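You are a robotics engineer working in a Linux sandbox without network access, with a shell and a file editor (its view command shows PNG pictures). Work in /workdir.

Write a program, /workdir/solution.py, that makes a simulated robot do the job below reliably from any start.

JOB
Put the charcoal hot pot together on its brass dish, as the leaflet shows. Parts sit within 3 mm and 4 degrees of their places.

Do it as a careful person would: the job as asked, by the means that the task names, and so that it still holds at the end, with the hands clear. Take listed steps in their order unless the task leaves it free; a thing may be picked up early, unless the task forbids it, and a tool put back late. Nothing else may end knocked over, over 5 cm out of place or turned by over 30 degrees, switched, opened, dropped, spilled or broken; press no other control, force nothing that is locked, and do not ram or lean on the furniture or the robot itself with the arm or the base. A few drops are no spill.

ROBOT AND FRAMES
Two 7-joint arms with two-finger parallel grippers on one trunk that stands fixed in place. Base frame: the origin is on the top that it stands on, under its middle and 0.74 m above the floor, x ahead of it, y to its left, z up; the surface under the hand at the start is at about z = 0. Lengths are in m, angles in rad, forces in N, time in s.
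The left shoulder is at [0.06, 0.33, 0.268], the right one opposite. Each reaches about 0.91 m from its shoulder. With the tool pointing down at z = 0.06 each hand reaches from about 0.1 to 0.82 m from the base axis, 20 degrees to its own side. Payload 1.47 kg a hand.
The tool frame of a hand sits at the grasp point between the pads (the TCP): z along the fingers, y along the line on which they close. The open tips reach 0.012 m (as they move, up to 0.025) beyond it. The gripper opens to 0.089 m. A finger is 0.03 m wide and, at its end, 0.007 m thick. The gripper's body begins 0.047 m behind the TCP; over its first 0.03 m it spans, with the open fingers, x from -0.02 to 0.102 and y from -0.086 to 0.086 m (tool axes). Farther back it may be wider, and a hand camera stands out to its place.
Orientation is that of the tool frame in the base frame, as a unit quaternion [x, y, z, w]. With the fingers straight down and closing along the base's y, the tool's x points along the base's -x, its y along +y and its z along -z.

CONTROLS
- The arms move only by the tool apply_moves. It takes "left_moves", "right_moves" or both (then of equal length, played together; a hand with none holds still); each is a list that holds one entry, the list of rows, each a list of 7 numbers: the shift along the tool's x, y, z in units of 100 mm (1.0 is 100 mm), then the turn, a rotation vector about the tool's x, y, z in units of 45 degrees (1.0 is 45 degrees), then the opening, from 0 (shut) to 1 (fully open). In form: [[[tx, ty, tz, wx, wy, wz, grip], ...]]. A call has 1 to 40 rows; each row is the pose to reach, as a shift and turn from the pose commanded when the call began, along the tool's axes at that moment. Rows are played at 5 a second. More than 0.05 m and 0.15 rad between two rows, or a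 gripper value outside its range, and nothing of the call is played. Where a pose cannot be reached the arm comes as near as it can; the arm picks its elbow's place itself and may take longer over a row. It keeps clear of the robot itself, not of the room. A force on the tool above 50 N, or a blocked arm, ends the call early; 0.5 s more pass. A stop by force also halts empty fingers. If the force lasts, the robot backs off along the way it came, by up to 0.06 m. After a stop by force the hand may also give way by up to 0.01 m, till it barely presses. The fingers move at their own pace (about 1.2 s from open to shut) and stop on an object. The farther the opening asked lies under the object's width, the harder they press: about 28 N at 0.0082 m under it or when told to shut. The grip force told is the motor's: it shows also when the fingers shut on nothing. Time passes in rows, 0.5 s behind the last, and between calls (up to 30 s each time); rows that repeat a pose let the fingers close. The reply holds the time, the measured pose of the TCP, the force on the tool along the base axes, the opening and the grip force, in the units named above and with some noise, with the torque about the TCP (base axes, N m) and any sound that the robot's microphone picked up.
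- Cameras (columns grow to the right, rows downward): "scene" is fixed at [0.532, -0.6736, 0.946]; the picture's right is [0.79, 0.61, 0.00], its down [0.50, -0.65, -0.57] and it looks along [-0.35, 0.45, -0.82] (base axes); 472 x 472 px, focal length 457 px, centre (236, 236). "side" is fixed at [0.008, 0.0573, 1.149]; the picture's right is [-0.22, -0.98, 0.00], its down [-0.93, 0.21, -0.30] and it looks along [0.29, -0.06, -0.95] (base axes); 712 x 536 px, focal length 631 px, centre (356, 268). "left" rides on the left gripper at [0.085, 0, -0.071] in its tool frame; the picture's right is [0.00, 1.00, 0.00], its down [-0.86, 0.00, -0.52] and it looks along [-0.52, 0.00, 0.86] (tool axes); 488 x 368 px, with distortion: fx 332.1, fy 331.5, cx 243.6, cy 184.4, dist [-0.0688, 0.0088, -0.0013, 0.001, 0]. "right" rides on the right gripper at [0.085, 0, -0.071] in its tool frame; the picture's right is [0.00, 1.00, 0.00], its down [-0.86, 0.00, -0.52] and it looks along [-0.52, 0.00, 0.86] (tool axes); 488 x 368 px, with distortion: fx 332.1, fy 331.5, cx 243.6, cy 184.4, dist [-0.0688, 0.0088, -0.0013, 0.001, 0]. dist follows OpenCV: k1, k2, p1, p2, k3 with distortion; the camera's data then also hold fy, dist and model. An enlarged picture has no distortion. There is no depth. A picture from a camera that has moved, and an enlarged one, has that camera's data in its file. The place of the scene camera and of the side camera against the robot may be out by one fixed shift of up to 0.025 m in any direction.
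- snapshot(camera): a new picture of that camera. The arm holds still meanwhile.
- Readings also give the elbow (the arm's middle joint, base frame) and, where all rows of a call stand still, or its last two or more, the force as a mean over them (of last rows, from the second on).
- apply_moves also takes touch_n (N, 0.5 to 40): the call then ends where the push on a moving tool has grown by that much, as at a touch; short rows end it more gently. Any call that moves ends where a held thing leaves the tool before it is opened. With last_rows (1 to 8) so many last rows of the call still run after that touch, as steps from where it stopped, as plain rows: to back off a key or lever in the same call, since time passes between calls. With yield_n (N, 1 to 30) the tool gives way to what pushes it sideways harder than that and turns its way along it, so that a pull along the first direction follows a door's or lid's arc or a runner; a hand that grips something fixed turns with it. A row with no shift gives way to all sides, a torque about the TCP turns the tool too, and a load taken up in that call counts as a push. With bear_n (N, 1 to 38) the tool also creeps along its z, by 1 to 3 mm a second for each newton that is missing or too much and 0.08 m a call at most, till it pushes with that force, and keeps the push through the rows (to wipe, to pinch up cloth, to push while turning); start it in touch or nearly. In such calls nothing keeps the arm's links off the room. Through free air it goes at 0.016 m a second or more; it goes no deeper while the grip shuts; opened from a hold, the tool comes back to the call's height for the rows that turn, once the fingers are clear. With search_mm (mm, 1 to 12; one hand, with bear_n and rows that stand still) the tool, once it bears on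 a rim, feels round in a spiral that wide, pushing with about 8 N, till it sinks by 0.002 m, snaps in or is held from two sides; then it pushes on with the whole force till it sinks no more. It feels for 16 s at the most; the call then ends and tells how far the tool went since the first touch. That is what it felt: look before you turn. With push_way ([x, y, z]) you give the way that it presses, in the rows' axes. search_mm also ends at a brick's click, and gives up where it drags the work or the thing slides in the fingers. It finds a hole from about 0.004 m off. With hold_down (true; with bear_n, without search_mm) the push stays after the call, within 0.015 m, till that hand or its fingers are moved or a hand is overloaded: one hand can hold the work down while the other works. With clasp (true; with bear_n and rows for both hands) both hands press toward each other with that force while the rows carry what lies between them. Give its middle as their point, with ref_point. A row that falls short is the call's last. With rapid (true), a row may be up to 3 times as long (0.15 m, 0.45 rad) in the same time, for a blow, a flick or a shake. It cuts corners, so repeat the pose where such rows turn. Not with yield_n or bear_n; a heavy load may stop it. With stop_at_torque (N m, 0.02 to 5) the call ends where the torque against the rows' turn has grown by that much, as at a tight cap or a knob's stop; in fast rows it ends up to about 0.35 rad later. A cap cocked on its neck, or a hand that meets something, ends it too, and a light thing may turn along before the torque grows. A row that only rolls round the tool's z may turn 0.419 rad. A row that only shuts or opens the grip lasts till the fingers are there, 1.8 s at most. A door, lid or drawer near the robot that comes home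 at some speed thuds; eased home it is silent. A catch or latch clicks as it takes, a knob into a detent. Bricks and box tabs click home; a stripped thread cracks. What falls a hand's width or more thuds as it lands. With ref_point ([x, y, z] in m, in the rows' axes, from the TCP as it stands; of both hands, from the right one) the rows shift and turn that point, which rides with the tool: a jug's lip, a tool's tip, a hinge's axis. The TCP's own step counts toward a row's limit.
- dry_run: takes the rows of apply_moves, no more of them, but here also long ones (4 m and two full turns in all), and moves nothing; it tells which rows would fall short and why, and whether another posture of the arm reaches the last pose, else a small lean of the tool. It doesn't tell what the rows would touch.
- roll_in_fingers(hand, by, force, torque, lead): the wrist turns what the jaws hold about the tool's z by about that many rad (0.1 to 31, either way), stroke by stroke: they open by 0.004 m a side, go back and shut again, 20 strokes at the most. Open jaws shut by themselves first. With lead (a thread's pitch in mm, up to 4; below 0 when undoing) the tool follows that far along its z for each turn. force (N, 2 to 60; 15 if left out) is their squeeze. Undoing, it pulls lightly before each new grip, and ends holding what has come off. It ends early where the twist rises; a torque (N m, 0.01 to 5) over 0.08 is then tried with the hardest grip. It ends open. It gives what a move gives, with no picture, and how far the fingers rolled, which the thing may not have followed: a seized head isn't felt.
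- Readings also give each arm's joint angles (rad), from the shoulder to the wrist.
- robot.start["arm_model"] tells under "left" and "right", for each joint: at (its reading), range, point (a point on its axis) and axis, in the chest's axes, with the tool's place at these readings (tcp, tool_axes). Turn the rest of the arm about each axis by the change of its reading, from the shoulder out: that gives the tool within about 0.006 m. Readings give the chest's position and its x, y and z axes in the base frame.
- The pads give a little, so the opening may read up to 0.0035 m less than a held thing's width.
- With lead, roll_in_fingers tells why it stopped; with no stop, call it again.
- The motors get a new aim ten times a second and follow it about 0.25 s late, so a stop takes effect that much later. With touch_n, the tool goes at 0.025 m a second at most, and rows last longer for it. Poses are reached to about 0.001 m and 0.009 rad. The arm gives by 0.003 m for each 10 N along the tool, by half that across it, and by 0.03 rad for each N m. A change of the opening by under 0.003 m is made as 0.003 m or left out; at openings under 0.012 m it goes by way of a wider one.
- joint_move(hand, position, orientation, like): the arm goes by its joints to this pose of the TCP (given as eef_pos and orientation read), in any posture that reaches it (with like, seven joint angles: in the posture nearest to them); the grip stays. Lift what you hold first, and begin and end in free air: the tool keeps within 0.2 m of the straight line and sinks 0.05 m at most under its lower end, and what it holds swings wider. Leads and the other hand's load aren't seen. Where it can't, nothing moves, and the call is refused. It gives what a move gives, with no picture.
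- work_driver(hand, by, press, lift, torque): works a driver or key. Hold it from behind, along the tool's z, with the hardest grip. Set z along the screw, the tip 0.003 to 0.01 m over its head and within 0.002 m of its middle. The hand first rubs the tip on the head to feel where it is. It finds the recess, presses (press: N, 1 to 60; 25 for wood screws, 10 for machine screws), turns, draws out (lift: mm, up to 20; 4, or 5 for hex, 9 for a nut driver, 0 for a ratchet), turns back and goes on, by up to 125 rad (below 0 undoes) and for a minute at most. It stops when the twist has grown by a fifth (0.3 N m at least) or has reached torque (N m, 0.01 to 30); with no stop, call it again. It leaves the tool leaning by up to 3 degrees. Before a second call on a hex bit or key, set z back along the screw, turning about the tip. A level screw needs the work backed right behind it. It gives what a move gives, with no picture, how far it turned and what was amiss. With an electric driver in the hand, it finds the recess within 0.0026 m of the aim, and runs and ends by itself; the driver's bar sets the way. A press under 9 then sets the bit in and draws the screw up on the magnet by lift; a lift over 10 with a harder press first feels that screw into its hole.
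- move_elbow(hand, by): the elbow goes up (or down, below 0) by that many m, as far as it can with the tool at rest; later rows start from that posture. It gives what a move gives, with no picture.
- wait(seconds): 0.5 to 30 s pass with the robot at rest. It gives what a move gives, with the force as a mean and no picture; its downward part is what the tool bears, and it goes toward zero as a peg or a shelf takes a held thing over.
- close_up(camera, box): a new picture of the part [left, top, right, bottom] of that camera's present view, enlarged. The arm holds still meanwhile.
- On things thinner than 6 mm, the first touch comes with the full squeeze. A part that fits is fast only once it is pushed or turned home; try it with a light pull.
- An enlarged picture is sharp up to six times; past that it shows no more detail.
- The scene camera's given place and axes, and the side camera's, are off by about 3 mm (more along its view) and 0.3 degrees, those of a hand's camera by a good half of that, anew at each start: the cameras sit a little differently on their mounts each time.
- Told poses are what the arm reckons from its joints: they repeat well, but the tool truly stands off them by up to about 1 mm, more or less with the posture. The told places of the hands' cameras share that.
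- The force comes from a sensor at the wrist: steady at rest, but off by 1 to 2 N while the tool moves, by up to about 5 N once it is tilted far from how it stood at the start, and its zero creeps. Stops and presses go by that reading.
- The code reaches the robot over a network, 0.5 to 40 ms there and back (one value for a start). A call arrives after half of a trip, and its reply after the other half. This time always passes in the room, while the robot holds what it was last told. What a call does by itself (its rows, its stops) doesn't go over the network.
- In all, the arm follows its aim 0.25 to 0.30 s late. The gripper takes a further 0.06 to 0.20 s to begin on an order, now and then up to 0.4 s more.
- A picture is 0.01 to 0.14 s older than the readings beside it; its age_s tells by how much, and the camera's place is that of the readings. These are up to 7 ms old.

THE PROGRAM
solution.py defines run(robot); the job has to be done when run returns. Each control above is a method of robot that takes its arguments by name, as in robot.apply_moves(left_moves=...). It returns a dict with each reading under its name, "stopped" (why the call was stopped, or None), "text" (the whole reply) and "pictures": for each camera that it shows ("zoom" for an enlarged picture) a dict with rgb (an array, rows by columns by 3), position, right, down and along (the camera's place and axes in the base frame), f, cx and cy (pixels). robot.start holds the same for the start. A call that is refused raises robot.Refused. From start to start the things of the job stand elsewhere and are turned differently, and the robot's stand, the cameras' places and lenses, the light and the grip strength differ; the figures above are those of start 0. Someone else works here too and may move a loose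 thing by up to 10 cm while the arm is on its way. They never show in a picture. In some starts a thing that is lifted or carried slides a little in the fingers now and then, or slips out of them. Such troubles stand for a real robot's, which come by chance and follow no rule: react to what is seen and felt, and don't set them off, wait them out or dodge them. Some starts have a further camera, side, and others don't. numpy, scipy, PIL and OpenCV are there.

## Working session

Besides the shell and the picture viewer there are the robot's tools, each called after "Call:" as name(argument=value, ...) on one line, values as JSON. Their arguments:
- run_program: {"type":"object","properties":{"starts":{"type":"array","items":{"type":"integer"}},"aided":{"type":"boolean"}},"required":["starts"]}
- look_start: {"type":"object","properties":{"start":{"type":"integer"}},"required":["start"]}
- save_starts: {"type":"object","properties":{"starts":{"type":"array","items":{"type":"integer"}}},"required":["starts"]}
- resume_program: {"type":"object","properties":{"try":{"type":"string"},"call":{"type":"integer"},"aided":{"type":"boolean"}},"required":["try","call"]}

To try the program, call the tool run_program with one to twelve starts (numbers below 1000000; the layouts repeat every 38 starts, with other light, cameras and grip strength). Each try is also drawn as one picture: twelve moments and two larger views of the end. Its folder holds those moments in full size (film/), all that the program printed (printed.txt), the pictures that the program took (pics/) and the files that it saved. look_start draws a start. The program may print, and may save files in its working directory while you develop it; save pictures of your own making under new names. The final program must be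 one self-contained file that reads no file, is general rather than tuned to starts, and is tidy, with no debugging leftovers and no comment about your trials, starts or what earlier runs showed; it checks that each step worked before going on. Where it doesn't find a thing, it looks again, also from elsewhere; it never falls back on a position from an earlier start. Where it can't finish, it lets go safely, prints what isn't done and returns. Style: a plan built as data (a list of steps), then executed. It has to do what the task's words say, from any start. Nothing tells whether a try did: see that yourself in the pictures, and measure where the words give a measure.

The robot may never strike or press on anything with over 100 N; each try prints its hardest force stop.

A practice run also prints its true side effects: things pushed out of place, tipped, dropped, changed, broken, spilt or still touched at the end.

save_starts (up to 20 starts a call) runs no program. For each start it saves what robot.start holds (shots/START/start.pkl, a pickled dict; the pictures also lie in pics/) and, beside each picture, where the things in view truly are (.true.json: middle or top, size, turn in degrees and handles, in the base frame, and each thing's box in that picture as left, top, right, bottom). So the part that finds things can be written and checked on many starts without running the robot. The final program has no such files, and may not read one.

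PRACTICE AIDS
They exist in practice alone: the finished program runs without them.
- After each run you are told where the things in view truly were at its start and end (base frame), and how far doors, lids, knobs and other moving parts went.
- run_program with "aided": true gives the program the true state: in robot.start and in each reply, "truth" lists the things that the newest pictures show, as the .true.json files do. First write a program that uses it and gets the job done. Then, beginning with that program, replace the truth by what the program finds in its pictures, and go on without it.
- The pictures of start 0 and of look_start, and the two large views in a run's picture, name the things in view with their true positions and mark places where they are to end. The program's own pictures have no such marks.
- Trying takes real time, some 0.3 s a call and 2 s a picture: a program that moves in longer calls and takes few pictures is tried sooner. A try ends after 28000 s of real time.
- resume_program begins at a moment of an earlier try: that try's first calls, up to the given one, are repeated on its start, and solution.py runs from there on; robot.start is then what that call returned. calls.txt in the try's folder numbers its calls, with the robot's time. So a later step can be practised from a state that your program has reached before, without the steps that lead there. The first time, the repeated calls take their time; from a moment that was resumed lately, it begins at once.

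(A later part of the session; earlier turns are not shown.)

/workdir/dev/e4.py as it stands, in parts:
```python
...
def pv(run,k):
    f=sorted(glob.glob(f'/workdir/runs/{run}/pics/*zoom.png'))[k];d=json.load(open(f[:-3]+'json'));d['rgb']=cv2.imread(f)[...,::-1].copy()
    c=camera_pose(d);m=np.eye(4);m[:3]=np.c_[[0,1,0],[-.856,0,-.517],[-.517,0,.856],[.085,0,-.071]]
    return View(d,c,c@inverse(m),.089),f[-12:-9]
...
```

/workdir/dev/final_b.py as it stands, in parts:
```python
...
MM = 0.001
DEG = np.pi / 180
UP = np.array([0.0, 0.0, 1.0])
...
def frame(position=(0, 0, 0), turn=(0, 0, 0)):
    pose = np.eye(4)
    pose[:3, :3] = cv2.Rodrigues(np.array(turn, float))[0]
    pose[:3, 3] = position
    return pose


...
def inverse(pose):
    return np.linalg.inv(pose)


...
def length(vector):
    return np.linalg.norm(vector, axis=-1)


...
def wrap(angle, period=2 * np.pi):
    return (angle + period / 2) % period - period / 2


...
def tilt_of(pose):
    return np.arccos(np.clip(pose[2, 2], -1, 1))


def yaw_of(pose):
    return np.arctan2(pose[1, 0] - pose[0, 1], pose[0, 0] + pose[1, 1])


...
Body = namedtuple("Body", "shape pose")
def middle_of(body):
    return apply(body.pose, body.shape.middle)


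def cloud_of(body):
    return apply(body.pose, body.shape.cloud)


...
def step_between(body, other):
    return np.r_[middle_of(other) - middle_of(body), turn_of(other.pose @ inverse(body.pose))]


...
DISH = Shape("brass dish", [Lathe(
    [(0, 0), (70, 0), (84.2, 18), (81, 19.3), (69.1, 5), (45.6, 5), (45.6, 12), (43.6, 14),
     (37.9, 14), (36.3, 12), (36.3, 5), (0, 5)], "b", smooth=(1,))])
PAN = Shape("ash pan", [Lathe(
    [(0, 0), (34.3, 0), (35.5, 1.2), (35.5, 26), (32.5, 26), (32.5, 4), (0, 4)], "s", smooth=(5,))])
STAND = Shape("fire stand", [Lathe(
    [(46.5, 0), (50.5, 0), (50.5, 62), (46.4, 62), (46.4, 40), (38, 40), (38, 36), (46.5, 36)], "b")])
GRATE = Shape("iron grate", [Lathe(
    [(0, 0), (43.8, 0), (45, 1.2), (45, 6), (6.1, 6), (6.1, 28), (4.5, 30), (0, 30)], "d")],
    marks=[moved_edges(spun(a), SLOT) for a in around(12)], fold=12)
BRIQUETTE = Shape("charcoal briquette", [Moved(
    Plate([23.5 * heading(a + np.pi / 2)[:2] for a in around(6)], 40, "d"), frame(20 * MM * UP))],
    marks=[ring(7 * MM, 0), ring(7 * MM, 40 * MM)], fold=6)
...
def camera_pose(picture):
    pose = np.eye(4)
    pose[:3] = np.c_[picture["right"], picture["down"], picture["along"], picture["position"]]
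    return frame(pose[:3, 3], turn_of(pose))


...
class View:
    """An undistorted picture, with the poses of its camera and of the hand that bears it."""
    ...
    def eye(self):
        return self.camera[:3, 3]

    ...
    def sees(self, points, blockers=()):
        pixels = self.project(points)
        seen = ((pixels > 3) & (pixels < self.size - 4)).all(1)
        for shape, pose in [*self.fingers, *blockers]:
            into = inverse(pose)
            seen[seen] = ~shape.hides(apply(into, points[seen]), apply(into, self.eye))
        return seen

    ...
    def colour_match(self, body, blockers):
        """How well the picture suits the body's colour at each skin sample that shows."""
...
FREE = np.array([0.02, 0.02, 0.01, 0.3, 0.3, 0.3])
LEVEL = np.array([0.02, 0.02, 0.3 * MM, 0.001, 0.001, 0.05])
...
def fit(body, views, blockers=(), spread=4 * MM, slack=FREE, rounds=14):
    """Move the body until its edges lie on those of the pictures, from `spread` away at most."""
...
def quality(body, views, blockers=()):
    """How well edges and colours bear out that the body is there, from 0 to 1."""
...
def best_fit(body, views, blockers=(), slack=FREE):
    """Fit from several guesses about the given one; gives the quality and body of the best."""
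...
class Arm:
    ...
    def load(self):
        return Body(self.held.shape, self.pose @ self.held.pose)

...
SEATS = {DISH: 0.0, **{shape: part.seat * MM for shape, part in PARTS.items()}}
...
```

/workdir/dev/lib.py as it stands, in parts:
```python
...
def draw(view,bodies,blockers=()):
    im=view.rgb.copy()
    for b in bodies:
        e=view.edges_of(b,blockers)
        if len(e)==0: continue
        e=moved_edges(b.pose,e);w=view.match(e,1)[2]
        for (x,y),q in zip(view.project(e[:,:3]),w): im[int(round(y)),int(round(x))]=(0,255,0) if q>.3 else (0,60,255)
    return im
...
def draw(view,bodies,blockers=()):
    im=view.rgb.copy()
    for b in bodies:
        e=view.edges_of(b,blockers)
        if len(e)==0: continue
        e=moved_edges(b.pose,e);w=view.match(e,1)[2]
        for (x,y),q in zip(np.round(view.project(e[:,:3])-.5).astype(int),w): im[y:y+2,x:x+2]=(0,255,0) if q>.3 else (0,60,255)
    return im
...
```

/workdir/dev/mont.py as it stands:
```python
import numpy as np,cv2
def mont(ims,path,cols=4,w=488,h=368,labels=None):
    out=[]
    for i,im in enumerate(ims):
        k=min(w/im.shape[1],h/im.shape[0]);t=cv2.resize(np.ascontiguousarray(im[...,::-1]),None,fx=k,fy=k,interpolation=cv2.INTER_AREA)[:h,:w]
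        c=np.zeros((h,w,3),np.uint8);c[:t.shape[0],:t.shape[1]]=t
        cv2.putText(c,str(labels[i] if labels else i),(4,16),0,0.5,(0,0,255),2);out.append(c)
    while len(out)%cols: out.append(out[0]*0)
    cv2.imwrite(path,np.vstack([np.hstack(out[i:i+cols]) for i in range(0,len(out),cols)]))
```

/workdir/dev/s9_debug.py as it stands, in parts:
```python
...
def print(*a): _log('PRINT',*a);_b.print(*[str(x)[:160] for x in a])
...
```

Call:
run_program(starts=[228,229,230,231,232,233,234,235,236,237,238,239])

```text
start 228: the program ran to its end; ended at 738 s after 407 calls; force stops 0; side effects: none; picture: runs/037_start228/film.png
truly, at the start (base frame, m): brass dish middle [0.394, -0.05, 0.01], turned 5.0 degrees; ash pan middle [0.201, 0.129, 0.023], turned 163.0 degrees; brass fire stand middle [0.207, 0.302, 0.041], turned -27.0 degrees; iron grate middle [0.198, -0.271, 0.025], turned 29.0 degrees; charcoal briquette middle [0.322, 0.128, 0.03], turned -117.0 degrees; copper hot pot middle [0.414, 0.361, 0.07], turned -98.0 degrees; broth divider middle [0.214, -0.524, 0.026], turned 133.0 degrees; copper ring lid middle [0.465, -0.437, 0.032], turned 161.0 degrees; chimney pipe middle [0.425, 0.174, 0.036], turned -171.0 degrees; damper cap middle [0.413, -0.199, 0.027], turned 78.0 degrees; cream board middle [0.354, -0.345, 0.005], turned -86.0 degrees; hot pot leaflet middle [0.646, -0.038, 0.133], turned -92.0 degrees; white board middle [0.314, 0.258, 0.005], turned -92.0 degrees
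truly, at the end (base frame, m): brass dish middle [0.394, -0.05, 0.01], turned 5.0 degrees; ash pan middle [0.393, -0.05, 0.018], turned 163.0 degrees; brass fire stand middle [0.394, -0.05, 0.036], turned -56.0 degrees; charcoal briquette middle [0.394, -0.051, 0.071], turned -117.0 degrees; copper hot pot middle [0.393, -0.05, 0.117], turned -56.0 degrees; copper ring lid middle [0.394, -0.051, 0.141], turned 123.0 degrees; chimney pipe middle [0.393, -0.05, 0.191], turned 164.0 degrees; damper cap middle [0.392, -0.05, 0.227], turned 176.0 degrees; cream board middle [0.354, -0.345, 0.005], turned -86.0 degrees; white board middle [0.314, 0.258, 0.005], turned -92.0 degrees; bamboo tray middle [0.528, 0.65, 0.011], turned -90.0 degrees
The hot pot is put together.

start 229: the program ran to its end; ended at 739 s after 407 calls; force stops 0; side effects: none; picture: runs/037_start229/film.png
truly, at the start (base frame, m): brass dish middle [0.362, 0.119, 0.01], turned -64.0 degrees; ash pan middle [0.212, 0.341, 0.023], turned -39.0 degrees; brass fire stand middle [0.199, 0.538, 0.041], turned 82.0 degrees; iron grate middle [0.191, -0.135, 0.025], turned -162.0 degrees; charcoal briquette middle [0.357, 0.317, 0.03], turned -145.0 degrees; copper hot pot middle [0.475, 0.53, 0.07], turned -57.0 degrees; broth divider middle [0.236, -0.305, 0.033], turned 15.0 degrees; copper ring lid middle [0.47, -0.294, 0.031], turned -162.0 degrees; chimney pipe middle [0.488, 0.302, 0.036], turned 129.0 degrees; damper cap middle [0.315, -0.049, 0.027], turned 2.0 degrees; white board middle [0.358, 0.457, 0.005], turned -89.0 degrees; hot pot leaflet middle [0.647, 0.114, 0.133], turned -90.0 degrees; cream board middle [0.339, -0.206, 0.005], turned -82.0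 degrees
truly, at the end (base frame, m): brass dish middle [0.362, 0.119, 0.01], turned -64.0 degrees; ash pan middle [0.362, 0.119, 0.018], turned -69.0 degrees; brass fire stand middle [0.363, 0.119, 0.036], turned 50.0 degrees; iron grate middle [0.362, 0.119, 0.06], turned -160.0 degrees; charcoal briquette middle [0.363, 0.119, 0.071], turned 170.0 degrees; copper hot pot middle [0.363, 0.119, 0.117], turned -129.0 degrees; broth divider middle [0.348, 0.131, 0.094], turned 50.0 degrees; copper ring lid middle [0.363, 0.119, 0.141], turned 51.0 degrees; chimney pipe middle [0.363, 0.12, 0.191], turned 89.0 degrees; damper cap middle [0.363, 0.12, 0.227], turned 23.0 degrees; white board middle [0.358, 0.457, 0.005], turned -89.0 degrees; cream board middle [0.339, -0.206, 0.005], turned -82.0 degrees; bamboo tray middle [0.528, 0.8, 0.011], turned -90.0 degrees
The hot pot is put together.

start 230: the program ran to its end; ended at 834 s after 456 calls; force stops 0; side effects: none; picture: runs/037_start230/film.png
truly, at the start (base frame, m): brass dish middle [0.278, -0.162, 0.01], turned 5.0 degrees; ash pan middle [0.173, 0.042, 0.018], turned -136.0 degrees; brass fire stand middle [0.184, 0.203, 0.038], turned -68.0 degrees; iron grate middle [0.233, -0.387, 0.025], turned -14.0 degrees; charcoal briquette middle [0.333, 0.034, 0.03], turned 61.0 degrees; copper hot pot middle [0.5, 0.232, 0.07], turned 176.0 degrees; broth divider middle [0.182, -0.552, 0.026], turned 55.0 degrees; copper ring lid middle [0.527, -0.585, 0.031], turned 171.0 degrees; chimney pipe middle [0.481, -0.017, 0.036], turned 10.0 degrees; damper cap middle [0.34, -0.384, 0.027], turned -12.0 degrees; cream board middle [0.36, -0.524, 0.005], turned -89.0 degrees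; white board middle [0.363, 0.14, 0.005], turned -90.0 degrees; hot pot leaflet middle [0.638, -0.17, 0.133], turned -90.0 degrees
truly, at the end (base frame, m): brass dish middle [0.278, -0.162, 0.01], turned 5.0 degrees; ash pan middle [0.278, -0.161, 0.018], turned -163.0 degrees; brass fire stand middle [0.277, -0.163, 0.036], turned -128.0 degrees; iron grate middle [0.278, -0.162, 0.06], turned 51.0 degrees; charcoal briquette middle [0.277, -0.161, 0.071], turned 111.0 degrees; copper hot pot middle [0.278, -0.163, 0.117], turned -126.0 degrees; broth divider middle [0.262, -0.169, 0.094], turned 113.0 degrees; copper ring lid middle [0.278, -0.163, 0.141], turned -127.0 degrees; chimney pipe middle [0.277, -0.163, 0.191], turned -26.0 degrees; damper cap middle [0.277, -0.163, 0.227], turned 40.0 degrees; cream board middle [0.36, -0.524, 0.005], turned -89.0 degrees; white board middle [0.363, 0.14, 0.005], turned -90.0 degrees; bamboo tray middle [0.528, 0.5, 0.011], turned -90.0 degrees
fit the charcoal briquette: the charcoal briquette has moved
The hot pot is put together.

start 231: the program ran to its end; ended at 940 s after 509 calls; force stops 0; side effects: none; picture: runs/037_start231/film.png
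truly, at the start (base frame, m): brass dish middle [0.428, -0.203, 0.01], turned 98.0 degrees; ash pan middle [0.213, 0.086, 0.023], turned -178.0 degrees; brass fire stand middle [0.171, 0.222, 0.037], turned -100.0 degrees; iron grate middle [0.194, -0.36, 0.023], turned 165.0 degrees; charcoal briquette middle [0.336, 0.006, 0.03], turned 88.0 degrees; copper hot pot middle [0.394, 0.238, 0.07], turned 113.0 degrees; broth divider middle [0.171, -0.569, 0.026], turned 115.0 degrees; copper ring lid middle [0.471, -0.542, 0.032], turned -165.0 degrees; chimney pipe middle [0.483, 0.017, 0.036], turned 163.0 degrees; damper cap middle [0.442, -0.348, 0.027], turned 70.0 degrees; hot pot leaflet middle [0.638, -0.196, 0.133], turned -90.0 degrees; white board middle [0.361, 0.156, 0.005], turned -90.0 degrees; cream board middle [0.363, -0.494, 0.005], turned -91.0 degrees
truly, at the end (base frame, m): brass dish middle [0.428, -0.203, 0.01], turned 98.0 degrees; ash pan middle [0.428, -0.203, 0.018], turned -179.0 degrees; brass fire stand middle [0.428, -0.204, 0.036], turned 170.0 degrees; iron grate middle [0.428, -0.203, 0.06], turned -160.0 degrees; copper hot pot middle [0.429, -0.203, 0.117], turned -10.0 degrees; broth divider middle [0.425, -0.221, 0.094], turned 170.0 degrees; copper ring lid middle [0.428, -0.203, 0.141], turned -10.0 degrees; chimney pipe middle [0.428, -0.203, 0.191], turned 153.0 degrees; damper cap middle [0.428, -0.202, 0.227], turned 122.0 degrees; white board middle [0.361, 0.156, 0.005], turned -90.0 degrees; cream board middle [0.363, -0.494, 0.005], turned -91.0 degrees; bamboo tray middle [0.528, 0.5, 0.011], turned -90.0 degrees
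fit the charcoal briquette: the left hand was stopped in row 9 (left hand): the held thing left the tool; the commanded pose is now the measured one
fit the charcoal briquette: neither hand has a way to take the charcoal briquette as it lies
The hot pot is put together.

start 232: the program ran to its end; ended at 715 s after 403 calls; force stops 0; side effects: none; picture: runs/037_start232/film.png
truly, at the start (base frame, m): brass dish middle [0.393, -0.195, 0.01], turned -14.0 degrees; ash pan middle [0.22, -0.016, 0.023], turned -45.0 degrees; brass fire stand middle [0.137, 0.133, 0.038], turned -113.0 degrees; iron grate middle [0.191, -0.418, 0.025], turned 87.0 degrees; charcoal briquette middle [0.341, -0.006, 0.03], turned 17.0 degrees; copper hot pot middle [0.429, 0.235, 0.07], turned 79.0 degrees; broth divider middle [0.253, -0.597, 0.033], turned -107.0 degrees; copper ring lid middle [0.478, -0.553, 0.032], turned -30.0 degrees; chimney pipe middle [0.461, 0.049, 0.036], turned -69.0 degrees; damper cap middle [0.319, -0.37, 0.027], turned -168.0 degrees; hot pot leaflet middle [0.637, -0.181, 0.133], turned -87.0 degrees; cream board middle [0.346, -0.492, 0.005], turned -92.0 degrees; white board middle [0.324, 0.149, 0.005], turned -81.0 degrees
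truly, at the end (base frame, m): brass dish middle [0.393, -0.195, 0.01], turned -14.0 degrees; ash pan middle [0.394, -0.195, 0.018], turned -46.0 degrees; brass fire stand middle [0.394, -0.195, 0.036], turned -83.0 degrees; iron grate middle [0.394, -0.195, 0.06], turned 157.0 degrees; charcoal briquette middle [0.394, -0.195, 0.071], turned 37.0 degrees; copper hot pot middle [0.394, -0.194, 0.117], turned 97.0 degrees; copper ring lid middle [0.393, -0.194, 0.141], turned -83.0 degrees; chimney pipe middle [0.394, -0.195, 0.191], turned -95.0 degrees; damper cap middle [0.394, -0.195, 0.227], turned -135.0 degrees; white board middle [0.324, 0.149, 0.005], turned -81.0 degrees; cream board middle [0.346, -0.492, 0.005], turned -92.0 degrees; bamboo tray middle [0.528, 0.5, 0.011], turned -90.0 degrees
The hot pot is put together.

start 233: the program ran to its end; ended at 726 s after 406 calls; force stops 0; side effects: none; picture: runs/037_start233/film.png
truly, at the start (base frame, m): brass dish middle [0.385, 0.0, 0.01], turned 155.0 degrees; ash pan middle [0.164, 0.201, 0.018], turned 83.0 degrees; brass fire stand middle [0.217, 0.347, 0.041], turned 125.0 degrees; iron grate middle [0.153, -0.201, 0.02], turned 25.0 degrees; charcoal briquette middle [0.326, 0.196, 0.03], turned -134.0 degrees; copper hot pot middle [0.455, 0.418, 0.07], turned -91.0 degrees; broth divider middle [0.221, -0.423, 0.031], turned -113.0 degrees; copper ring lid middle [0.475, -0.453, 0.029], turned 109.0 degrees; chimney pipe middle [0.488, 0.211, 0.036], turned 20.0 degrees; damper cap middle [0.454, -0.193, 0.027], turned -89.0 degrees; cream board middle [0.346, -0.315, 0.005], turned -94.0 degrees; white board middle [0.352, 0.342, 0.005], turned -88.0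 degrees; hot pot leaflet middle [0.647, 0.078, 0.133], turned -89.0 degrees
truly, at the end (base frame, m): brass dish middle [0.385, 0.0, 0.01], turned 155.0 degrees; ash pan middle [0.385, -0.001, 0.018], turned 115.0 degrees; brass fire stand middle [0.384, -0.001, 0.036], turned 4.0 degrees; iron grate middle [0.384, 0.0, 0.06], turned 4.0 degrees; charcoal briquette middle [0.384, -0.001, 0.071], turned -116.0 degrees; copper hot pot middle [0.384, -0.001, 0.117], turned -176.0 degrees; broth divider middle [0.401, -0.009, 0.094], turned -116.0 degrees; copper ring lid middle [0.385, -0.001, 0.141], turned -176.0 degrees; chimney pipe middle [0.385, -0.001, 0.191], turned -6.0 degrees; damper cap middle [0.384, 0.0, 0.227], turned -59.0 degrees; white board middle [0.352, 0.342, 0.005], turned -88.0 degrees; cream board middle [0.346, -0.315, 0.005], turned -94.0 degrees; bamboo tray middle [0.528, 0.7, 0.011], turned -90.0 degrees
The hot pot is put together.

start 234: the program ran to its end; ended at 864 s after 479 calls; force stops 0; side effects: none; picture: runs/037_start234/film.png
truly, at the start (base frame, m): brass dish middle [0.403, -0.161, 0.01], turned -88.0 degrees; ash pan middle [0.206, 0.029, 0.023], turned -124.0 degrees; brass fire stand middle [0.187, 0.17, 0.039], turned 24.0 degrees; iron grate middle [0.274, -0.35, 0.025], turned -101.0 degrees; charcoal briquette middle [0.341, 0.039, 0.03], turned -126.0 degrees; copper hot pot middle [0.495, 0.233, 0.07], turned -30.0 degrees; broth divider middle [0.166, -0.586, 0.026], turned 114.0 degrees; copper ring lid middle [0.487, -0.589, 0.03], turned -63.0 degrees; chimney pipe middle [0.435, -0.054, 0.032], turned -5.0 degrees; damper cap middle [0.423, -0.304, 0.023], turned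 100.0 degrees; white board middle [0.363, 0.14, 0.005], turned -90.0 degrees; cream board middle [0.356, -0.474, 0.005], turned -92.0 degrees; hot pot leaflet middle [0.646, -0.14, 0.133], turned -92.0 degrees
truly, at the end (base frame, m): brass dish middle [0.403, -0.161, 0.01], turned -88.0 degrees; ash pan middle [0.403, -0.161, 0.018], turned -124.0 degrees; brass fire stand middle [0.403, -0.161, 0.036], turned 86.0 degrees; iron grate middle [0.403, -0.161, 0.06], turned -64.0 degrees; charcoal briquette middle [0.403, -0.161, 0.071], turned -155.0 degrees; copper hot pot middle [0.404, -0.161, 0.117], turned -95.0 degrees; broth divider middle [0.411, -0.178, 0.094], turned -155.0 degrees; copper ring lid middle [0.404, -0.162, 0.141], turned -95.0 degrees; chimney pipe middle [0.403, -0.161, 0.191], turned 122.0 degrees; damper cap middle [0.403, -0.162, 0.227], turned -176.0 degrees; cream board middle [0.356, -0.474, 0.005], turned -92.0 degrees; white board middle [0.363, 0.14, 0.005], turned -90.0 degrees; bamboo tray middle [0.528, 0.5, 0.011], turned -90.0 degrees
fit the ring lid: the ring lid does not sit in its place
The hot pot is put together.

start 235: the program ran to its end; ended at 726 s after 403 calls; force stops 0; side effects: none; picture: runs/037_start235/film.png
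truly, at the start (base frame, m): brass dish middle [0.4, -0.05, 0.01], turned 74.0 degrees; ash pan middle [0.199, 0.15, 0.022], turned 36.0 degrees; brass fire stand middle [0.222, 0.337, 0.041], turned -130.0 degrees; iron grate middle [0.273, -0.225, 0.025], turned 173.0 degrees; charcoal briquette middle [0.304, 0.108, 0.03], turned 28.0 degrees; copper hot pot middle [0.513, 0.33, 0.07], turned -150.0 degrees; broth divider middle [0.245, -0.43, 0.033], turned -169.0 degrees; copper ring lid middle [0.46, -0.481, 0.031], turned 79.0 degrees; chimney pipe middle [0.46, 0.126, 0.036], turned -176.0 degrees; damper cap middle [0.421, -0.271, 0.027], turned -86.0 degrees; white board middle [0.363, 0.24, 0.005], turned -90.0 degrees; hot pot leaflet middle [0.649, -0.114, 0.133], turned -90.0 degrees; cream board middle [0.357, -0.367, 0.005], turned -89.0 degrees
truly, at the end (base frame, m): brass dish middle [0.4, -0.05, 0.01], turned 74.0 degrees; ash pan middle [0.4, -0.049, 0.018], turned 70.0 degrees; brass fire stand middle [0.4, -0.05, 0.036], turned 79.0 degrees; iron grate middle [0.4, -0.05, 0.06], turned -161.0 degrees; charcoal briquette middle [0.401, -0.05, 0.071], turned 19.0 degrees; copper hot pot middle [0.401, -0.049, 0.117], turned -101.0 degrees; broth divider middle [0.406, -0.067, 0.094], turned -162.0 degrees; copper ring lid middle [0.401, -0.05, 0.141], turned 78.0 degrees; chimney pipe middle [0.4, -0.049, 0.191], turned -156.0 degrees; damper cap middle [0.4, -0.049, 0.227], turned -74.0 degrees; cream board middle [0.357, -0.367, 0.005], turned -89.0 degrees; white board middle [0.363, 0.24, 0.005], turned -90.0 degrees; bamboo tray middle [0.528, 0.6, 0.011], turned -90.0 degrees
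The hot pot is put together.

start 236: the program ran to its end; ended at 892 s after 492 calls; force stops 0; side effects: none; picture: runs/037_start236/film.png
truly, at the start (base frame, m): brass dish middle [0.406, -0.046, 0.01], turned -71.0 degrees; ash pan middle [0.181, 0.128, 0.019], turned 59.0 degrees; brass fire stand middle [0.24, 0.266, 0.041], turned -177.0 degrees; iron grate middle [0.276, -0.314, 0.025], turned -95.0 degrees; charcoal briquette middle [0.327, 0.129, 0.03], turned -55.0 degrees; copper hot pot middle [0.479, 0.315, 0.07], turned -115.0 degrees; broth divider middle [0.195, -0.506, 0.029], turned -134.0 degrees; copper ring lid middle [0.402, -0.476, 0.032], turned -3.0 degrees; chimney pipe middle [0.449, 0.132, 0.036], turned -90.0 degrees; damper cap middle [0.418, -0.28, 0.027], turned -123.0 degrees; hot pot leaflet middle [0.638, -0.07, 0.133], turned -90.0 degrees; cream board middle [0.363, -0.38, 0.005], turned -90.0 degrees; white board middle [0.364, 0.247, 0.005], turned -90.0 degrees
truly, at the end (base frame, m): brass dish middle [0.406, -0.046, 0.01], turned -71.0 degrees; ash pan middle [0.406, -0.046, 0.018], turned 88.0 degrees; brass fire stand middle [0.407, -0.047, 0.036], turned 125.0 degrees; charcoal briquette middle [0.406, -0.047, 0.071], turned -56.0 degrees; copper hot pot middle [0.407, -0.047, 0.117], turned -55.0 degrees; broth divider middle [0.423, -0.054, 0.094], turned -115.0 degrees; copper ring lid middle [0.407, -0.046, 0.141], turned 125.0 degrees; chimney pipe middle [0.406, -0.046, 0.191], turned -150.0 degrees; damper cap middle [0.406, -0.046, 0.227], turned -90.0 degrees; cream board middle [0.363, -0.38, 0.005], turned -90.0 degrees; white board middle [0.364, 0.247, 0.005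], turned -90.0 degrees; bamboo tray middle [0.528, 0.6, 0.011], turned -90.0 degrees
fit the chimney pipe: the left hand was stopped in row 4 (left hand): the held thing left the tool; the commanded pose is now the measured one
The hot pot is put together.

start 237: the program ran to its end; ended at 732 s after 399 calls; force stops 0; side effects: none; picture: runs/037_start237/film.png
truly, at the start (base frame, m): brass dish middle [0.362, -0.166, 0.01], turned -177.0 degrees; ash pan middle [0.142, -0.019, 0.013], turned 57.0 degrees; brass fire stand middle [0.207, 0.211, 0.041], turned 12.0 degrees; iron grate middle [0.192, -0.395, 0.024], turned -47.0 degrees; charcoal briquette middle [0.361, 0.009, 0.03], turned 0.0 degrees; copper hot pot middle [0.398, 0.244, 0.07], turned 96.0 degrees; broth divider middle [0.206, -0.586, 0.029], turned -82.0 degrees; copper ring lid middle [0.492, -0.644, 0.029], turned -176.0 degrees; chimney pipe middle [0.433, 0.007, 0.036], turned -92.0 degrees; damper cap middle [0.366, -0.369, 0.027], turned 85.0 degrees; hot pot leaflet middle [0.649, -0.156, 0.133], turned -90.0 degrees; cream board middle [0.362, -0.518, 0.005], turned -88.0 degrees; white board middle [0.352, 0.124, 0.005], turned -92.0 degrees
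truly, at the end (base frame, m): brass dish middle [0.362, -0.166, 0.01], turned -177.0 degrees; ash pan middle [0.363, -0.167, 0.018], turned 27.0 degrees; brass fire stand middle [0.362, -0.166, 0.036], turned -47.0 degrees; charcoal briquette middle [0.362, -0.167, 0.071], turned -48.0 degrees; copper hot pot middle [0.364, -0.166, 0.117], turned -48.0 degrees; broth divider middle [0.345, -0.161, 0.094], turned 72.0 degrees; copper ring lid middle [0.362, -0.167, 0.141], turned -47.0 degrees; chimney pipe middle [0.363, -0.166, 0.191], turned -111.0 degrees; damper cap middle [0.362, -0.166, 0.227], turned 129.0 degrees; cream board middle [0.362, -0.518, 0.005], turned -88.0 degrees; white board middle [0.352, 0.124, 0.005], turned -92.0 degrees; bamboo tray middle [0.528, 0.5, 0.011], turned -90.0 degrees
The hot pot is put together.

start 238: the program ran to its end; ended at 897 s after 474 calls; force stops 0; side effects: none; picture: runs/037_start238/film.png
truly, at the start (base frame, m): brass dish middle [0.312, -0.206, 0.01], turned -114.0 degrees; ash pan middle [0.152, -0.015, 0.013], turned -147.0 degrees; brass fire stand middle [0.224, 0.156, 0.041], turned 92.0 degrees; iron grate middle [0.219, -0.423, 0.025], turned -83.0 degrees; charcoal briquette middle [0.303, 0.028, 0.03], turned 139.0 degrees; copper hot pot middle [0.448, 0.236, 0.07], turned 91.0 degrees; broth divider middle [0.161, -0.585, 0.029], turned -130.0 degrees; copper ring lid middle [0.472, -0.595, 0.031], turned 133.0 degrees; chimney pipe middle [0.467, -0.01, 0.036], turned -34.0 degrees; damper cap middle [0.418, -0.378, 0.027], turned 3.0 degrees; hot pot leaflet middle [0.646, -0.165, 0.133], turned -90.0 degrees; cream board middle [0.335, -0.51, 0.005],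 turned -83.0 degrees; white board middle [0.36, 0.142, 0.005], turned -91.0 degrees
truly, at the end (base frame, m): brass dish middle [0.312, -0.206, 0.01], turned -114.0 degrees; ash pan middle [0.312, -0.206, 0.018], turned -147.0 degrees; brass fire stand middle [0.312, -0.205, 0.036], turned 61.0 degrees; iron grate middle [0.312, -0.205, 0.06], turned -29.0 degrees; charcoal briquette middle [0.312, -0.206, 0.071], turned 121.0 degrees; copper hot pot middle [0.312, -0.206, 0.117], turned 62.0 degrees; broth divider middle [0.328, -0.197, 0.094], turned -59.0 degrees; copper ring lid middle [0.312, -0.206, 0.141], turned -119.0 degrees; chimney pipe middle [0.312, -0.206, 0.191], turned -64.0 degrees; damper cap middle [0.312, -0.206, 0.227], turned 9.0 degrees; white board middle [0.36, 0.142, 0.005], turned -91.0 degrees; cream board middle [0.335, -0.51, 0.005], turned -83.0 degrees; bamboo tray middle [0.528, 0.5, 0.011], turned -90.0 degrees
fit the ring lid: the ring lid has moved
fit the damper cap: the right hand was stopped in row 4 (right hand): the held thing left the tool; the commanded pose is now the measured one
The hot pot is put together.

start 239: the program ran to its end; ended at 746 s after 406 calls; force stops 0; side effects: none; picture: runs/037_start239/film.png
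truly, at the start (base frame, m): brass dish middle [0.412, -0.164, 0.01], turned -72.0 degrees; ash pan middle [0.151, -0.005, 0.018], turned 56.0 degrees; brass fire stand middle [0.166, 0.181, 0.038], turned 41.0 degrees; iron grate middle [0.272, -0.408, 0.025], turned -12.0 degrees; charcoal briquette middle [0.335, 0.052, 0.03], turned 80.0 degrees; copper hot pot middle [0.396, 0.224, 0.07], turned 10.0 degrees; broth divider middle [0.201, -0.576, 0.031], turned -9.0 degrees; copper ring lid middle [0.461, -0.591, 0.03], turned 3.0 degrees; chimney pipe middle [0.466, 0.002, 0.036], turned -52.0 degrees; damper cap middle [0.427, -0.362, 0.027], turned 168.0 degrees; white board middle [0.349, 0.141, 0.005], turned -92.0 degrees; hot pot leaflet middle [0.645, -0.167, 0.133], turned -90.0 degrees; cream board middle [0.344, -0.48, 0.005], turned -89.0 degrees
truly, at the end (base frame, m): brass dish middle [0.412, -0.164, 0.01], turned -72.0 degrees; ash pan middle [0.413, -0.165, 0.018], turned -4.0 degrees; brass fire stand middle [0.412, -0.164, 0.036], turned 131.0 degrees; iron grate middle [0.412, -0.165, 0.06], turned 11.0 degrees; charcoal briquette middle [0.412, -0.165, 0.071], turned 71.0 degrees; copper hot pot middle [0.414, -0.163, 0.117], turned -49.0 degrees; copper ring lid middle [0.412, -0.164, 0.141], turned 131.0 degrees; chimney pipe middle [0.413, -0.164, 0.191], turned -73.0 degrees; damper cap middle [0.413, -0.164, 0.227], turned -152.0 degrees; cream board middle [0.344, -0.48, 0.005], turned -89.0 degrees; white board middle [0.349, 0.141, 0.005], turned -92.0 degrees; bamboo tray middle [0.528, 0.5, 0.011], turned -90.0 degrees
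The hot pot is put together.
```

```bash
cd /workdir/dev && cat > chk37.py <<'E'
import numpy as np
N='dish pan stand grate briq pot div lid pipe cap'.split();Z=dict(zip(N,(10,18,36,60,71,117,94,141,191,227)));F=dict(grate=30,briq=60,pot=180,div=120,lid=180)
B=dict(pan='dish',stand='dish',grate='stand',briq='stand',pot='stand',div='pot',lid='pot',pipe='pot',cap='pipe')
def score(D):
  for s,r in D.items():
    P=dict(zip(N,r));X={};ang=[]
    for n,p in P.items():
        if p is None: continue
        X[n]=np.array(p[:2],float)
        if n=='div': a=np.radians(p[2]);X[n]-=18.3*np.array([-np.sin(a),np.cos(a)])
        if n in F: ang.append(abs((p[2]-P['stand'][2]+F[n]/2)%F[n]-F[n]/2))
    print(s,f"from dish axis {max(np.linalg.norm(x-X['dish']) for x in X.values()):.1f} mm, from base {max(np.linalg.norm(x-X[B[n]]) for n,x in X.items() if n in B):.1f} mm, {max(ang):.0f} deg",'not listed:',[n for n in N if P[n] is None])
if __name__=='__main__': score({
228:[(394,-50),(393,-50),(394,-50,-56),None,(394,-51,-117),(393,-50,-56),None,(394,-51,123),(393,-50),(392,-50)],
229:[(362,119),(362,119),(363,119,50),(362,119,-160),(363,119,170),(363,119,-129),(348,131,50),(363,119,51),(363,120),(363,120)],
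230:[(278,-162),(278,-161),(277,-163,-128),(278,-162,51),(277,-161,111),(278,-163,-126),(262,-169,113),(278,-163,-127),(277,-163),(277,-163)],
231:[(428,-203),(428,-203),(428,-204,170),(428,-203,-160),None,(429,-203,-10),(425,-221,170),(428,-203,-10),(428,-203),(428,-202)],
232:[(393,-195),(394,-195),(394,-195,-83),(394,-195,157),(394,-195,37),(394,-194,97),None,(393,-194,-83),(394,-195),(394,-195)],
233:[(385,0),(385,-1),(384,-1,4),(384,0,4),(384,-1,-116),(384,-1,-176),(401,-9,-116),(385,-1,-176),(385,-1),(384,0)],
234:[(403,-161),(403,-161),(403,-161,86),(403,-161,-64),(403,-161,-155),(404,-161,-95),(411,-178,-155),(404,-162,-95),(403,-161),(403,-162)],
235:[(400,-50),(400,-49),(400,-50,79),(400,-50,-161),(401,-50,19),(401,-49,-101),(406,-67,-162),(401,-50,78),(400,-49),(400,-49)],
236:[(406,-46),(406,-46),(407,-47,125),None,(406,-47,-56),(407,-47,-55),(423,-54,-115),(407,-46,125),(406,-46),(406,-46)],
237:[(362,-166),(363,-167),(362,-166,-47),None,(362,-167,-48),(364,-166,-48),(345,-161,72),(362,-167,-47),(363,-166),(362,-166)],
238:[(312,-206),(312,-206),(312,-205,61),(312,-205,-29),(312,-206,121),(312,-206,62),(328,-197,-59),(312,-206,-119),(312,-206),(312,-206)],
239:[(412,-164),(413,-165),(412,-164,131),(412,-165,11),(412,-165,71),(414,-163,-49),None,(412,-164,131),(413,-164),(413,-164)]})
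E
python chk37.py
```

```text
228 from dish axis 2.0 mm, from base 1.4 mm, 1 deg not listed: ['grate', 'div']
229 from dish axis 1.4 mm, from base 1.0 mm, 1 deg not listed: []
230 from dish axis 1.4 mm, from base 2.0 mm, 2 deg not listed: []
231 from dish axis 1.0 mm, from base 1.4 mm, 0 deg not listed: ['briq']
232 from dish axis 1.4 mm, from base 1.0 mm, 0 deg not listed: ['div']
233 from dish axis 1.4 mm, from base 1.4 mm, 0 deg not listed: []
234 from dish axis 1.4 mm, from base 1.0 mm, 1 deg not listed: []
235 from dish axis 1.4 mm, from base 1.4 mm, 1 deg not listed: []
236 from dish axis 1.4 mm, from base 1.4 mm, 1 deg not listed: ['grate']
237 from dish axis 2.0 mm, from base 2.2 mm, 1 deg not listed: ['grate']
238 from dish axis 1.0 mm, from base 1.0 mm, 1 deg not listed: []
239 from dish axis 2.2 mm, from base 2.2 mm, 0 deg not listed: ['div']
```

View /workdir/runs/037_start231/film.png

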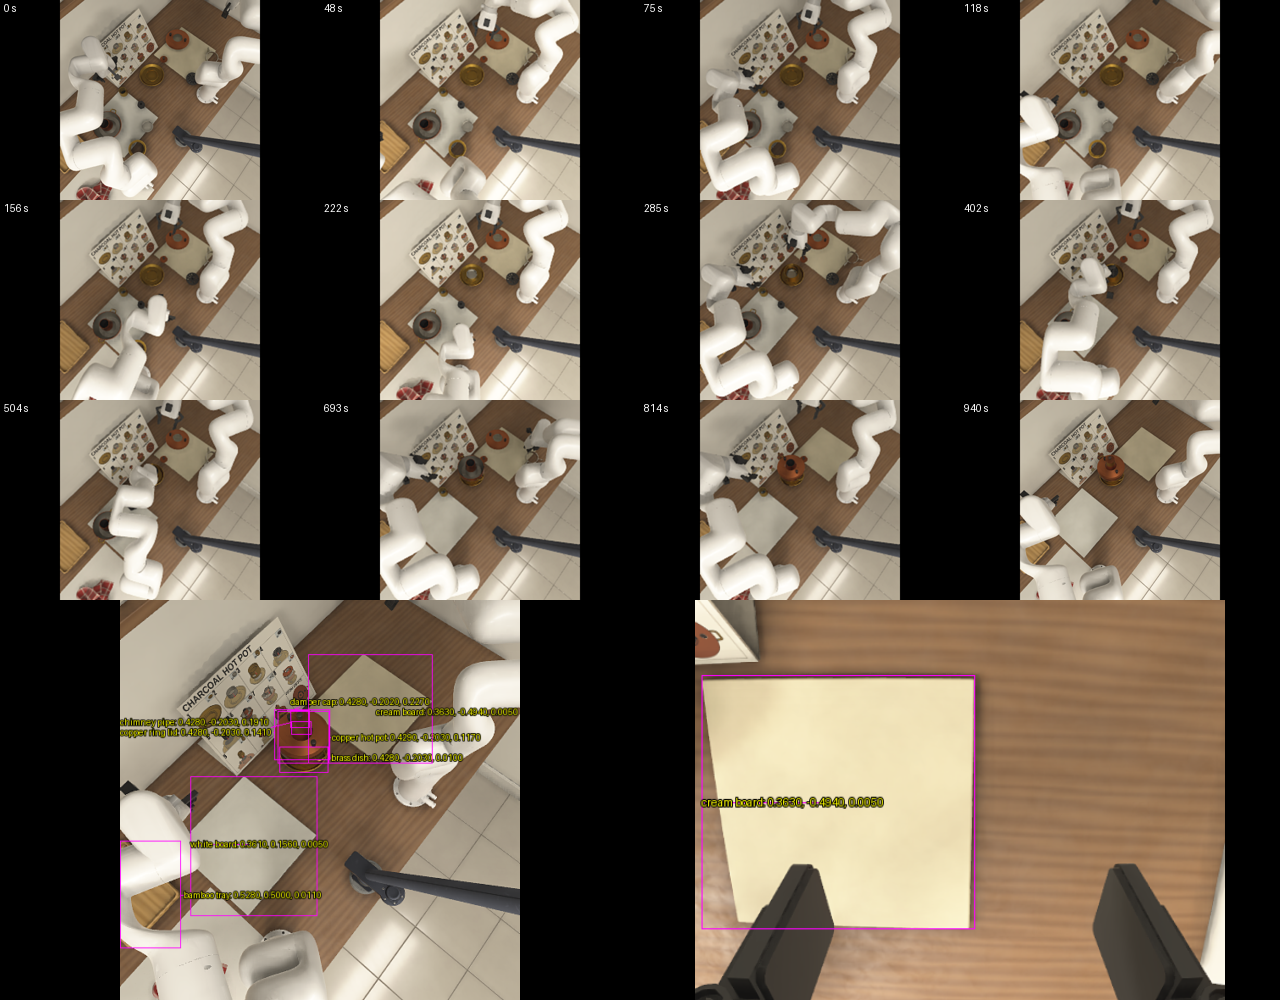

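```bash
cd /workdir/runs && ls 037_start231/pics | wc -l; ls 037_start231/pics | head -6; cat 037_start231/pics/$(ls 037_start231/pics | grep json | tail -1) | head -c 600; echo; cat ../dev/e3.py
```

```text
296
000_left.json
000_left.png
000_right.json
000_right.png
000_scene.json
000_scene.png
{"position": [0.5162, -0.5308, 0.3849], "right": [-0.9651, -0.2621, 0.0038], "down": [-0.1069, 0.4065, 0.9074], "along": [-0.2393, 0.8753, -0.4203], "f": 546.1, "cx": 258.6, "cy": 316.0, "age_s": 0.02}
from lib import *
def pv(s,k):
    f=sorted(glob.glob(f'/workdir/runs/032_start{s}/pics/*zoom.png'))[k];d=json.load(open(f[:-3]+'json'));d['rgb']=cv2.imread(f)[...,::-1].copy()
    c=camera_pose(d);m=np.eye(4);m[:3]=np.c_[[0,1,0],[-.856,0,-.517],[-.517,0,.856],[.085,0,-.071]]
    return View(d,c,c@inverse(m),.089)
T={26:(357,-123,30),29:(389,-156,-72),32:(339,37,152),35:(328,-190,-76),36:(397,2,-19)}
def meas(s,k,shape,upto):
    x,y,a=T[s];B={p:Body(p,frame((x*MM,y*MM,SEATS[p]),a*DEG*UP)) for p in list(SEATS)[:list(SEATS).index(upto)+1]}
    v=pv(s,k);o=lambda p:[b for q,b in B.items() if q is not p]
    qd,d=best_fit(B[DISH],[v],o(DISH),LEVEL);q,b=best_fit(B[shape],[v],o(shape),LEVEL)
    if q>.45 and qd>.45: print(s,k,shape.name,f'q {q:.2f}',((b.pose-d.pose)[:2,3]*1000).round(1),round(wrap(yaw_of(b.pose)/DEG-a,360),1),flush=True)
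m=sys.argv[1]
if m=='a':
    for s,shape in ((26,GRATE),(29,BRIQUETTE),(32,BRIQUETTE)):
        for k in (63,64): meas(s,k,shape,BRIQUETTE)
    for k in (27,28): meas(32,k,PAN,PAN)
if m=='b':
    for k in range(74,80): meas(32,k,POT,POT)
if m=='c':
    for k in range(100,114): meas(35,k,LID,LID)
if m=='d':
    for k in range(100,106): meas(36,k,LID,LID)
```

```bash
cd /workdir/dev && cat > e14.py <<'E'
from lib import *
from multiprocessing import Pool
def pv(f):
    d=json.load(open(f[:-3]+'json'));d['rgb']=cv2.imread(f)[...,::-1].copy()
    c=camera_pose(d);m=np.eye(4);m[:3]=np.c_[[0,1,0],[-.856,0,-.517],[-.517,0,.856],[.085,0,-.071]]
    return View(d,c,c@inverse(m),.089)
def work(a):
    run,x,y,yaw,name=a.split(',');x,y,yaw=float(x),float(y),float(yaw);shape=globals()[name]
    upto={GRATE:BRIQUETTE,PAN:STAND}.get(shape,shape)
    B={p:Body(p,frame((x*MM,y*MM,SEATS[p]),yaw*DEG*UP)) for p in list(SEATS)[:list(SEATS).index(upto)+1]}
    o=lambda p:[b for q,b in B.items() if q is not p];found=[]
    for f in sorted(glob.glob(f'/workdir/runs/{run}/pics/*zoom.png'))[::-1]:
        v=pv(f)
        if v.camera[2,2]<-.8 or v.sees(cloud_of(B[DISH])[::10]).mean()<.9: continue
        if quality(fit(B[shape],[v],o(shape),2*MM,LEVEL,7),[v],o(shape))<.55: continue
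        qd,d=best_fit(B[DISH],[v],o(DISH),LEVEL)
        if qd<.6 or any(np.sign(w.eye[1]-y*MM)==np.sign(v.eye[1]-y*MM) for w in found): continue
        v.camera=frame(middle_of(B[DISH])-middle_of(d))@v.camera;v.f=f[-12:-9];found.append(v)
        if len(found)==2: break
    if not found: print(a,'NOT FOUND');return np.zeros((240,320,3),np.uint8)
    q,b=best_fit(B[shape],found,o(shape))
    print(run,shape.name,[v.f for v in found],f'q {q:.2f}',((b.pose-B[shape].pose)[:3,3]*1000).round(1),'yaw',round(wrap(yaw_of(b.pose)/DEG-yaw,360),1),'tilt',round(tilt_of(b.pose)/DEG,1),flush=True)
    im=cv2.resize(found[0].rgb[::-1,::-1],(320,240));cv2.putText(im,run[9:]+' '+name,(4,16),0,.55,(0,255,255),2);return im
if __name__=='__main__':
    with Pool(2) as p: I=p.map(work,sys.argv[1:],1)
    I+=[0*I[0]]*(-len(I)%4);cv2.imwrite('m.png',np.vstack([np.hstack(I[k:k+4]) for k in range(0,len(I),4)])[...,::-1])
E
python e14.py 037_start228,394,-50,-56,GRATE 037_start228,394,-50,-56,DIVIDER 037_start231,428,-203,170,BRIQUETTE 037_start232,393,-195,-83,DIVIDER 037_start236,406,-46,125,GRATE 037_start237,362,-166,-47,GRATE 037_start239,412,-164,131,DIVIDER
```

```text
037_start228 iron grate ['278', '257'] q 0.71 [ 0.6 -0.1 -0. ] yaw -0.3 tilt 0.4
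037_start228 broth divider ['356', '335'] q 0.77 [-1.  -0.1 -0.4] yaw -0.7 tilt 0.3
037_start231 charcoal briquette ['367', '366'] q 0.63 [ 0.6 -0.5 -0.2] yaw -1.3 tilt 0.0
037_start232 broth divider ['352', '327'] q 0.76 [0.7 1.  0.2] yaw 0.1 tilt 0.1
037_start237 iron grate ['273', '253'] q 0.76 [ 0.2 -0.3  0.2] yaw -0.3 tilt 0.1
037_start236 iron grate ['311'] q 0.60 [-0.8  3.2 -1.8] yaw -1.3 tilt 0.9
037_start239 broth divider ['355'] q 0.80 [-0.6 -0.  -1.3] yaw -0.5 tilt 0.3
```

View /workdir/dev/m.png

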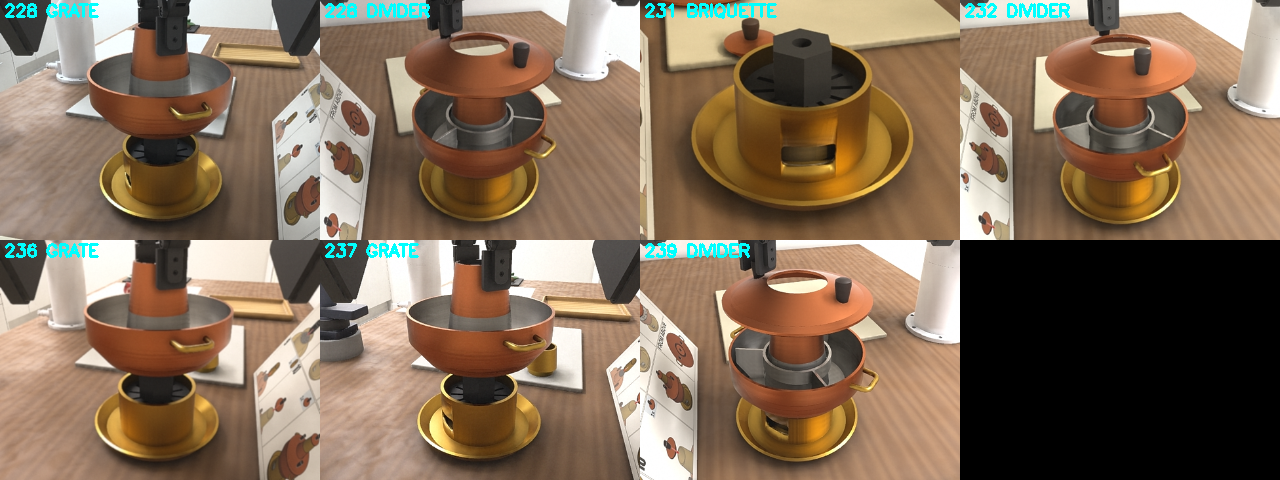

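```bash
cd /workdir/dev && sed -i "s/if v.camera\[2,2\]<-.8 or v.sees(cloud_of(B\[DISH\])\[::10\]).mean()<.9: continue/if length(v.eye[:2]-(x*MM,y*MM))<.2 or v.sees(cloud_of(B[DISH])[::10]).mean()<.6 or v.sees(cloud_of(B[shape])[::10]).mean()<.9: continue/; s/fit(B\[shape\],\[v\],o(shape),2\*MM,LEVEL,7)/fit(B[shape],[v],o(shape),3.5*MM,LEVEL,12)/" e14.py && python e14.py 037_start236,406,-46,125,GRATE 037_start239,412,-164,131,DIVIDER
```

```text
037_start239 broth divider ['355', '336'] q 0.82 [-0.3  1.  -0.8] yaw -0.6 tilt 0.1
037_start236 iron grate ['311'] q 0.60 [-0.8  3.2 -1.8] yaw -1.3 tilt 0.9
```

```bash
cd /workdir/dev && cat > e15.py <<'E'
from e14 import *
x,y,yaw=406,-46,125;shape=GRATE
B={p:Body(p,frame((x*MM,y*MM,SEATS[p]),yaw*DEG*UP)) for p in list(SEATS)[:5]}
o=lambda p:[b for q,b in B.items() if q is not p];I=[];V=[]
for f in sorted(glob.glob('/workdir/runs/037_start236/pics/*zoom.png')):
    n=int(f[-12:-9])
    if not 200<n<312: continue
    v=pv(f)
    if length(v.eye[:2]-(x*MM,y*MM))<.2 or v.sees(cloud_of(B[DISH])[::10]).mean()<.6: continue
    qd,d=best_fit(B[DISH],[v],o(DISH),LEVEL);v.camera=frame(middle_of(B[DISH])-middle_of(d))@v.camera
    q,b=best_fit(B[shape],[v],o(shape),LEVEL);V.append(v)
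    print(n,v.eye.round(2),f'dish q {qd:.2f}',((d.pose-B[DISH].pose)[:3,3]*1000).round(1),f'grate q {q:.2f}',((b.pose-B[shape].pose)[:3,3]*1000).round(1),round(yaw_of(b.pose)/DEG-yaw,1))
E
python e15.py
```

```text
218 [0.49 0.28 0.27] dish q 0.50 [ 1.7  3.1 -1.4] grate q 0.09 [-3.2  3.6 -0. ] 0.5
219 [ 0.49 -0.37  0.27] dish q 0.72 [ 1.6 -0.8  0.7] grate q 0.17 [2.1 4.  0. ] 2.2
220 [0.49 0.28 0.27] dish q 0.48 [ 1.7  3.1 -1.3] grate q 0.14 [-5.  -0.6 -0. ] 1.4
241 [0.49 0.28 0.27] dish q 0.50 [ 1.6  3.1 -1.4] grate q 0.20 [ 5.9  6.2 -0. ] -0.4
252 [0.49 0.28 0.27] dish q 0.49 [ 1.7  3.1 -1.3] grate q 0.67 [ 0.2  1.  -0. ] 0.3
253 [ 0.49 -0.37  0.27] dish q 0.74 [ 1.5 -0.8  0.5] grate q 0.66 [0.1 0.2 0. ] 0.1
254 [0.49 0.28 0.27] dish q 0.49 [ 1.7  3.1 -1.3] grate q 0.66 [ 0.3  1.  -0. ] 0.2
272 [ 0.49 -0.37  0.27] dish q 0.73 [ 1.5 -0.7  0.4] grate q 0.67 [0.1 0.3 0. ] 0.2
283 [0.49 0.28 0.27] dish q 0.50 [ 1.8  3.1 -1.2] grate q 0.59 [ 0.2  1.  -0.1] 0.3
284 [ 0.49 -0.37  0.26] dish q 0.73 [ 1.5 -0.8  0.5] grate q 0.63 [0.1 0.3 0. ] 0.2
285 [0.49 0.28 0.27] dish q 0.50 [ 1.8  3.1 -1.3] grate q 0.57 [ 0.3  0.9 -0.2] 0.4
311 [ 0.49 -0.37  0.27] dish q 0.72 [ 1.5 -0.7  0.2] grate q 0.56 [-0.   0.5  0. ] -0.1
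```

```bash
cd /workdir/dev && cat > e16.py <<'E'
from e14 import *
x,y,yaw=406,-46,125
B={p:Body(p,frame((x*MM,y*MM,SEATS[p]),yaw*DEG*UP)) for p in list(SEATS)[:4]}
o=lambda p:[b for q,b in B.items() if q is not p];I=[];J=[]
for n in (252,253):
    v=pv(f'/workdir/runs/037_start236/pics/{n}_zoom.png')
    for sl in (FREE,LEVEL):
        qd,d=best_fit(B[DISH],[v],o(DISH),sl);print(n,round(qd,2),(step_between(B[DISH],d)*1000).round(1),'colour',v.colour_match(d,o(DISH)).mean())
    I.append(draw(v,[d],o(DISH)));J.append(v.rgb)
cv2.imwrite('m.png',np.vstack([np.hstack(J),np.hstack(I)])[...,::-1])
E
python e16.py
```

```text
252 0.72 [ 0.9  1.6 -3.5  5.4  0.9 -0. ] colour 0.9911017
252 0.49 [ 1.7  3.1 -1.3 -1.1 -1.6  0. ] colour 1.0
253 0.77 [ 1.6 -1.1  0.8  0.9 -3.4 -0. ] colour 0.974359
253 0.74 [ 1.5 -0.8  0.5  0.4 -0.6 -0. ] colour 0.974359
```

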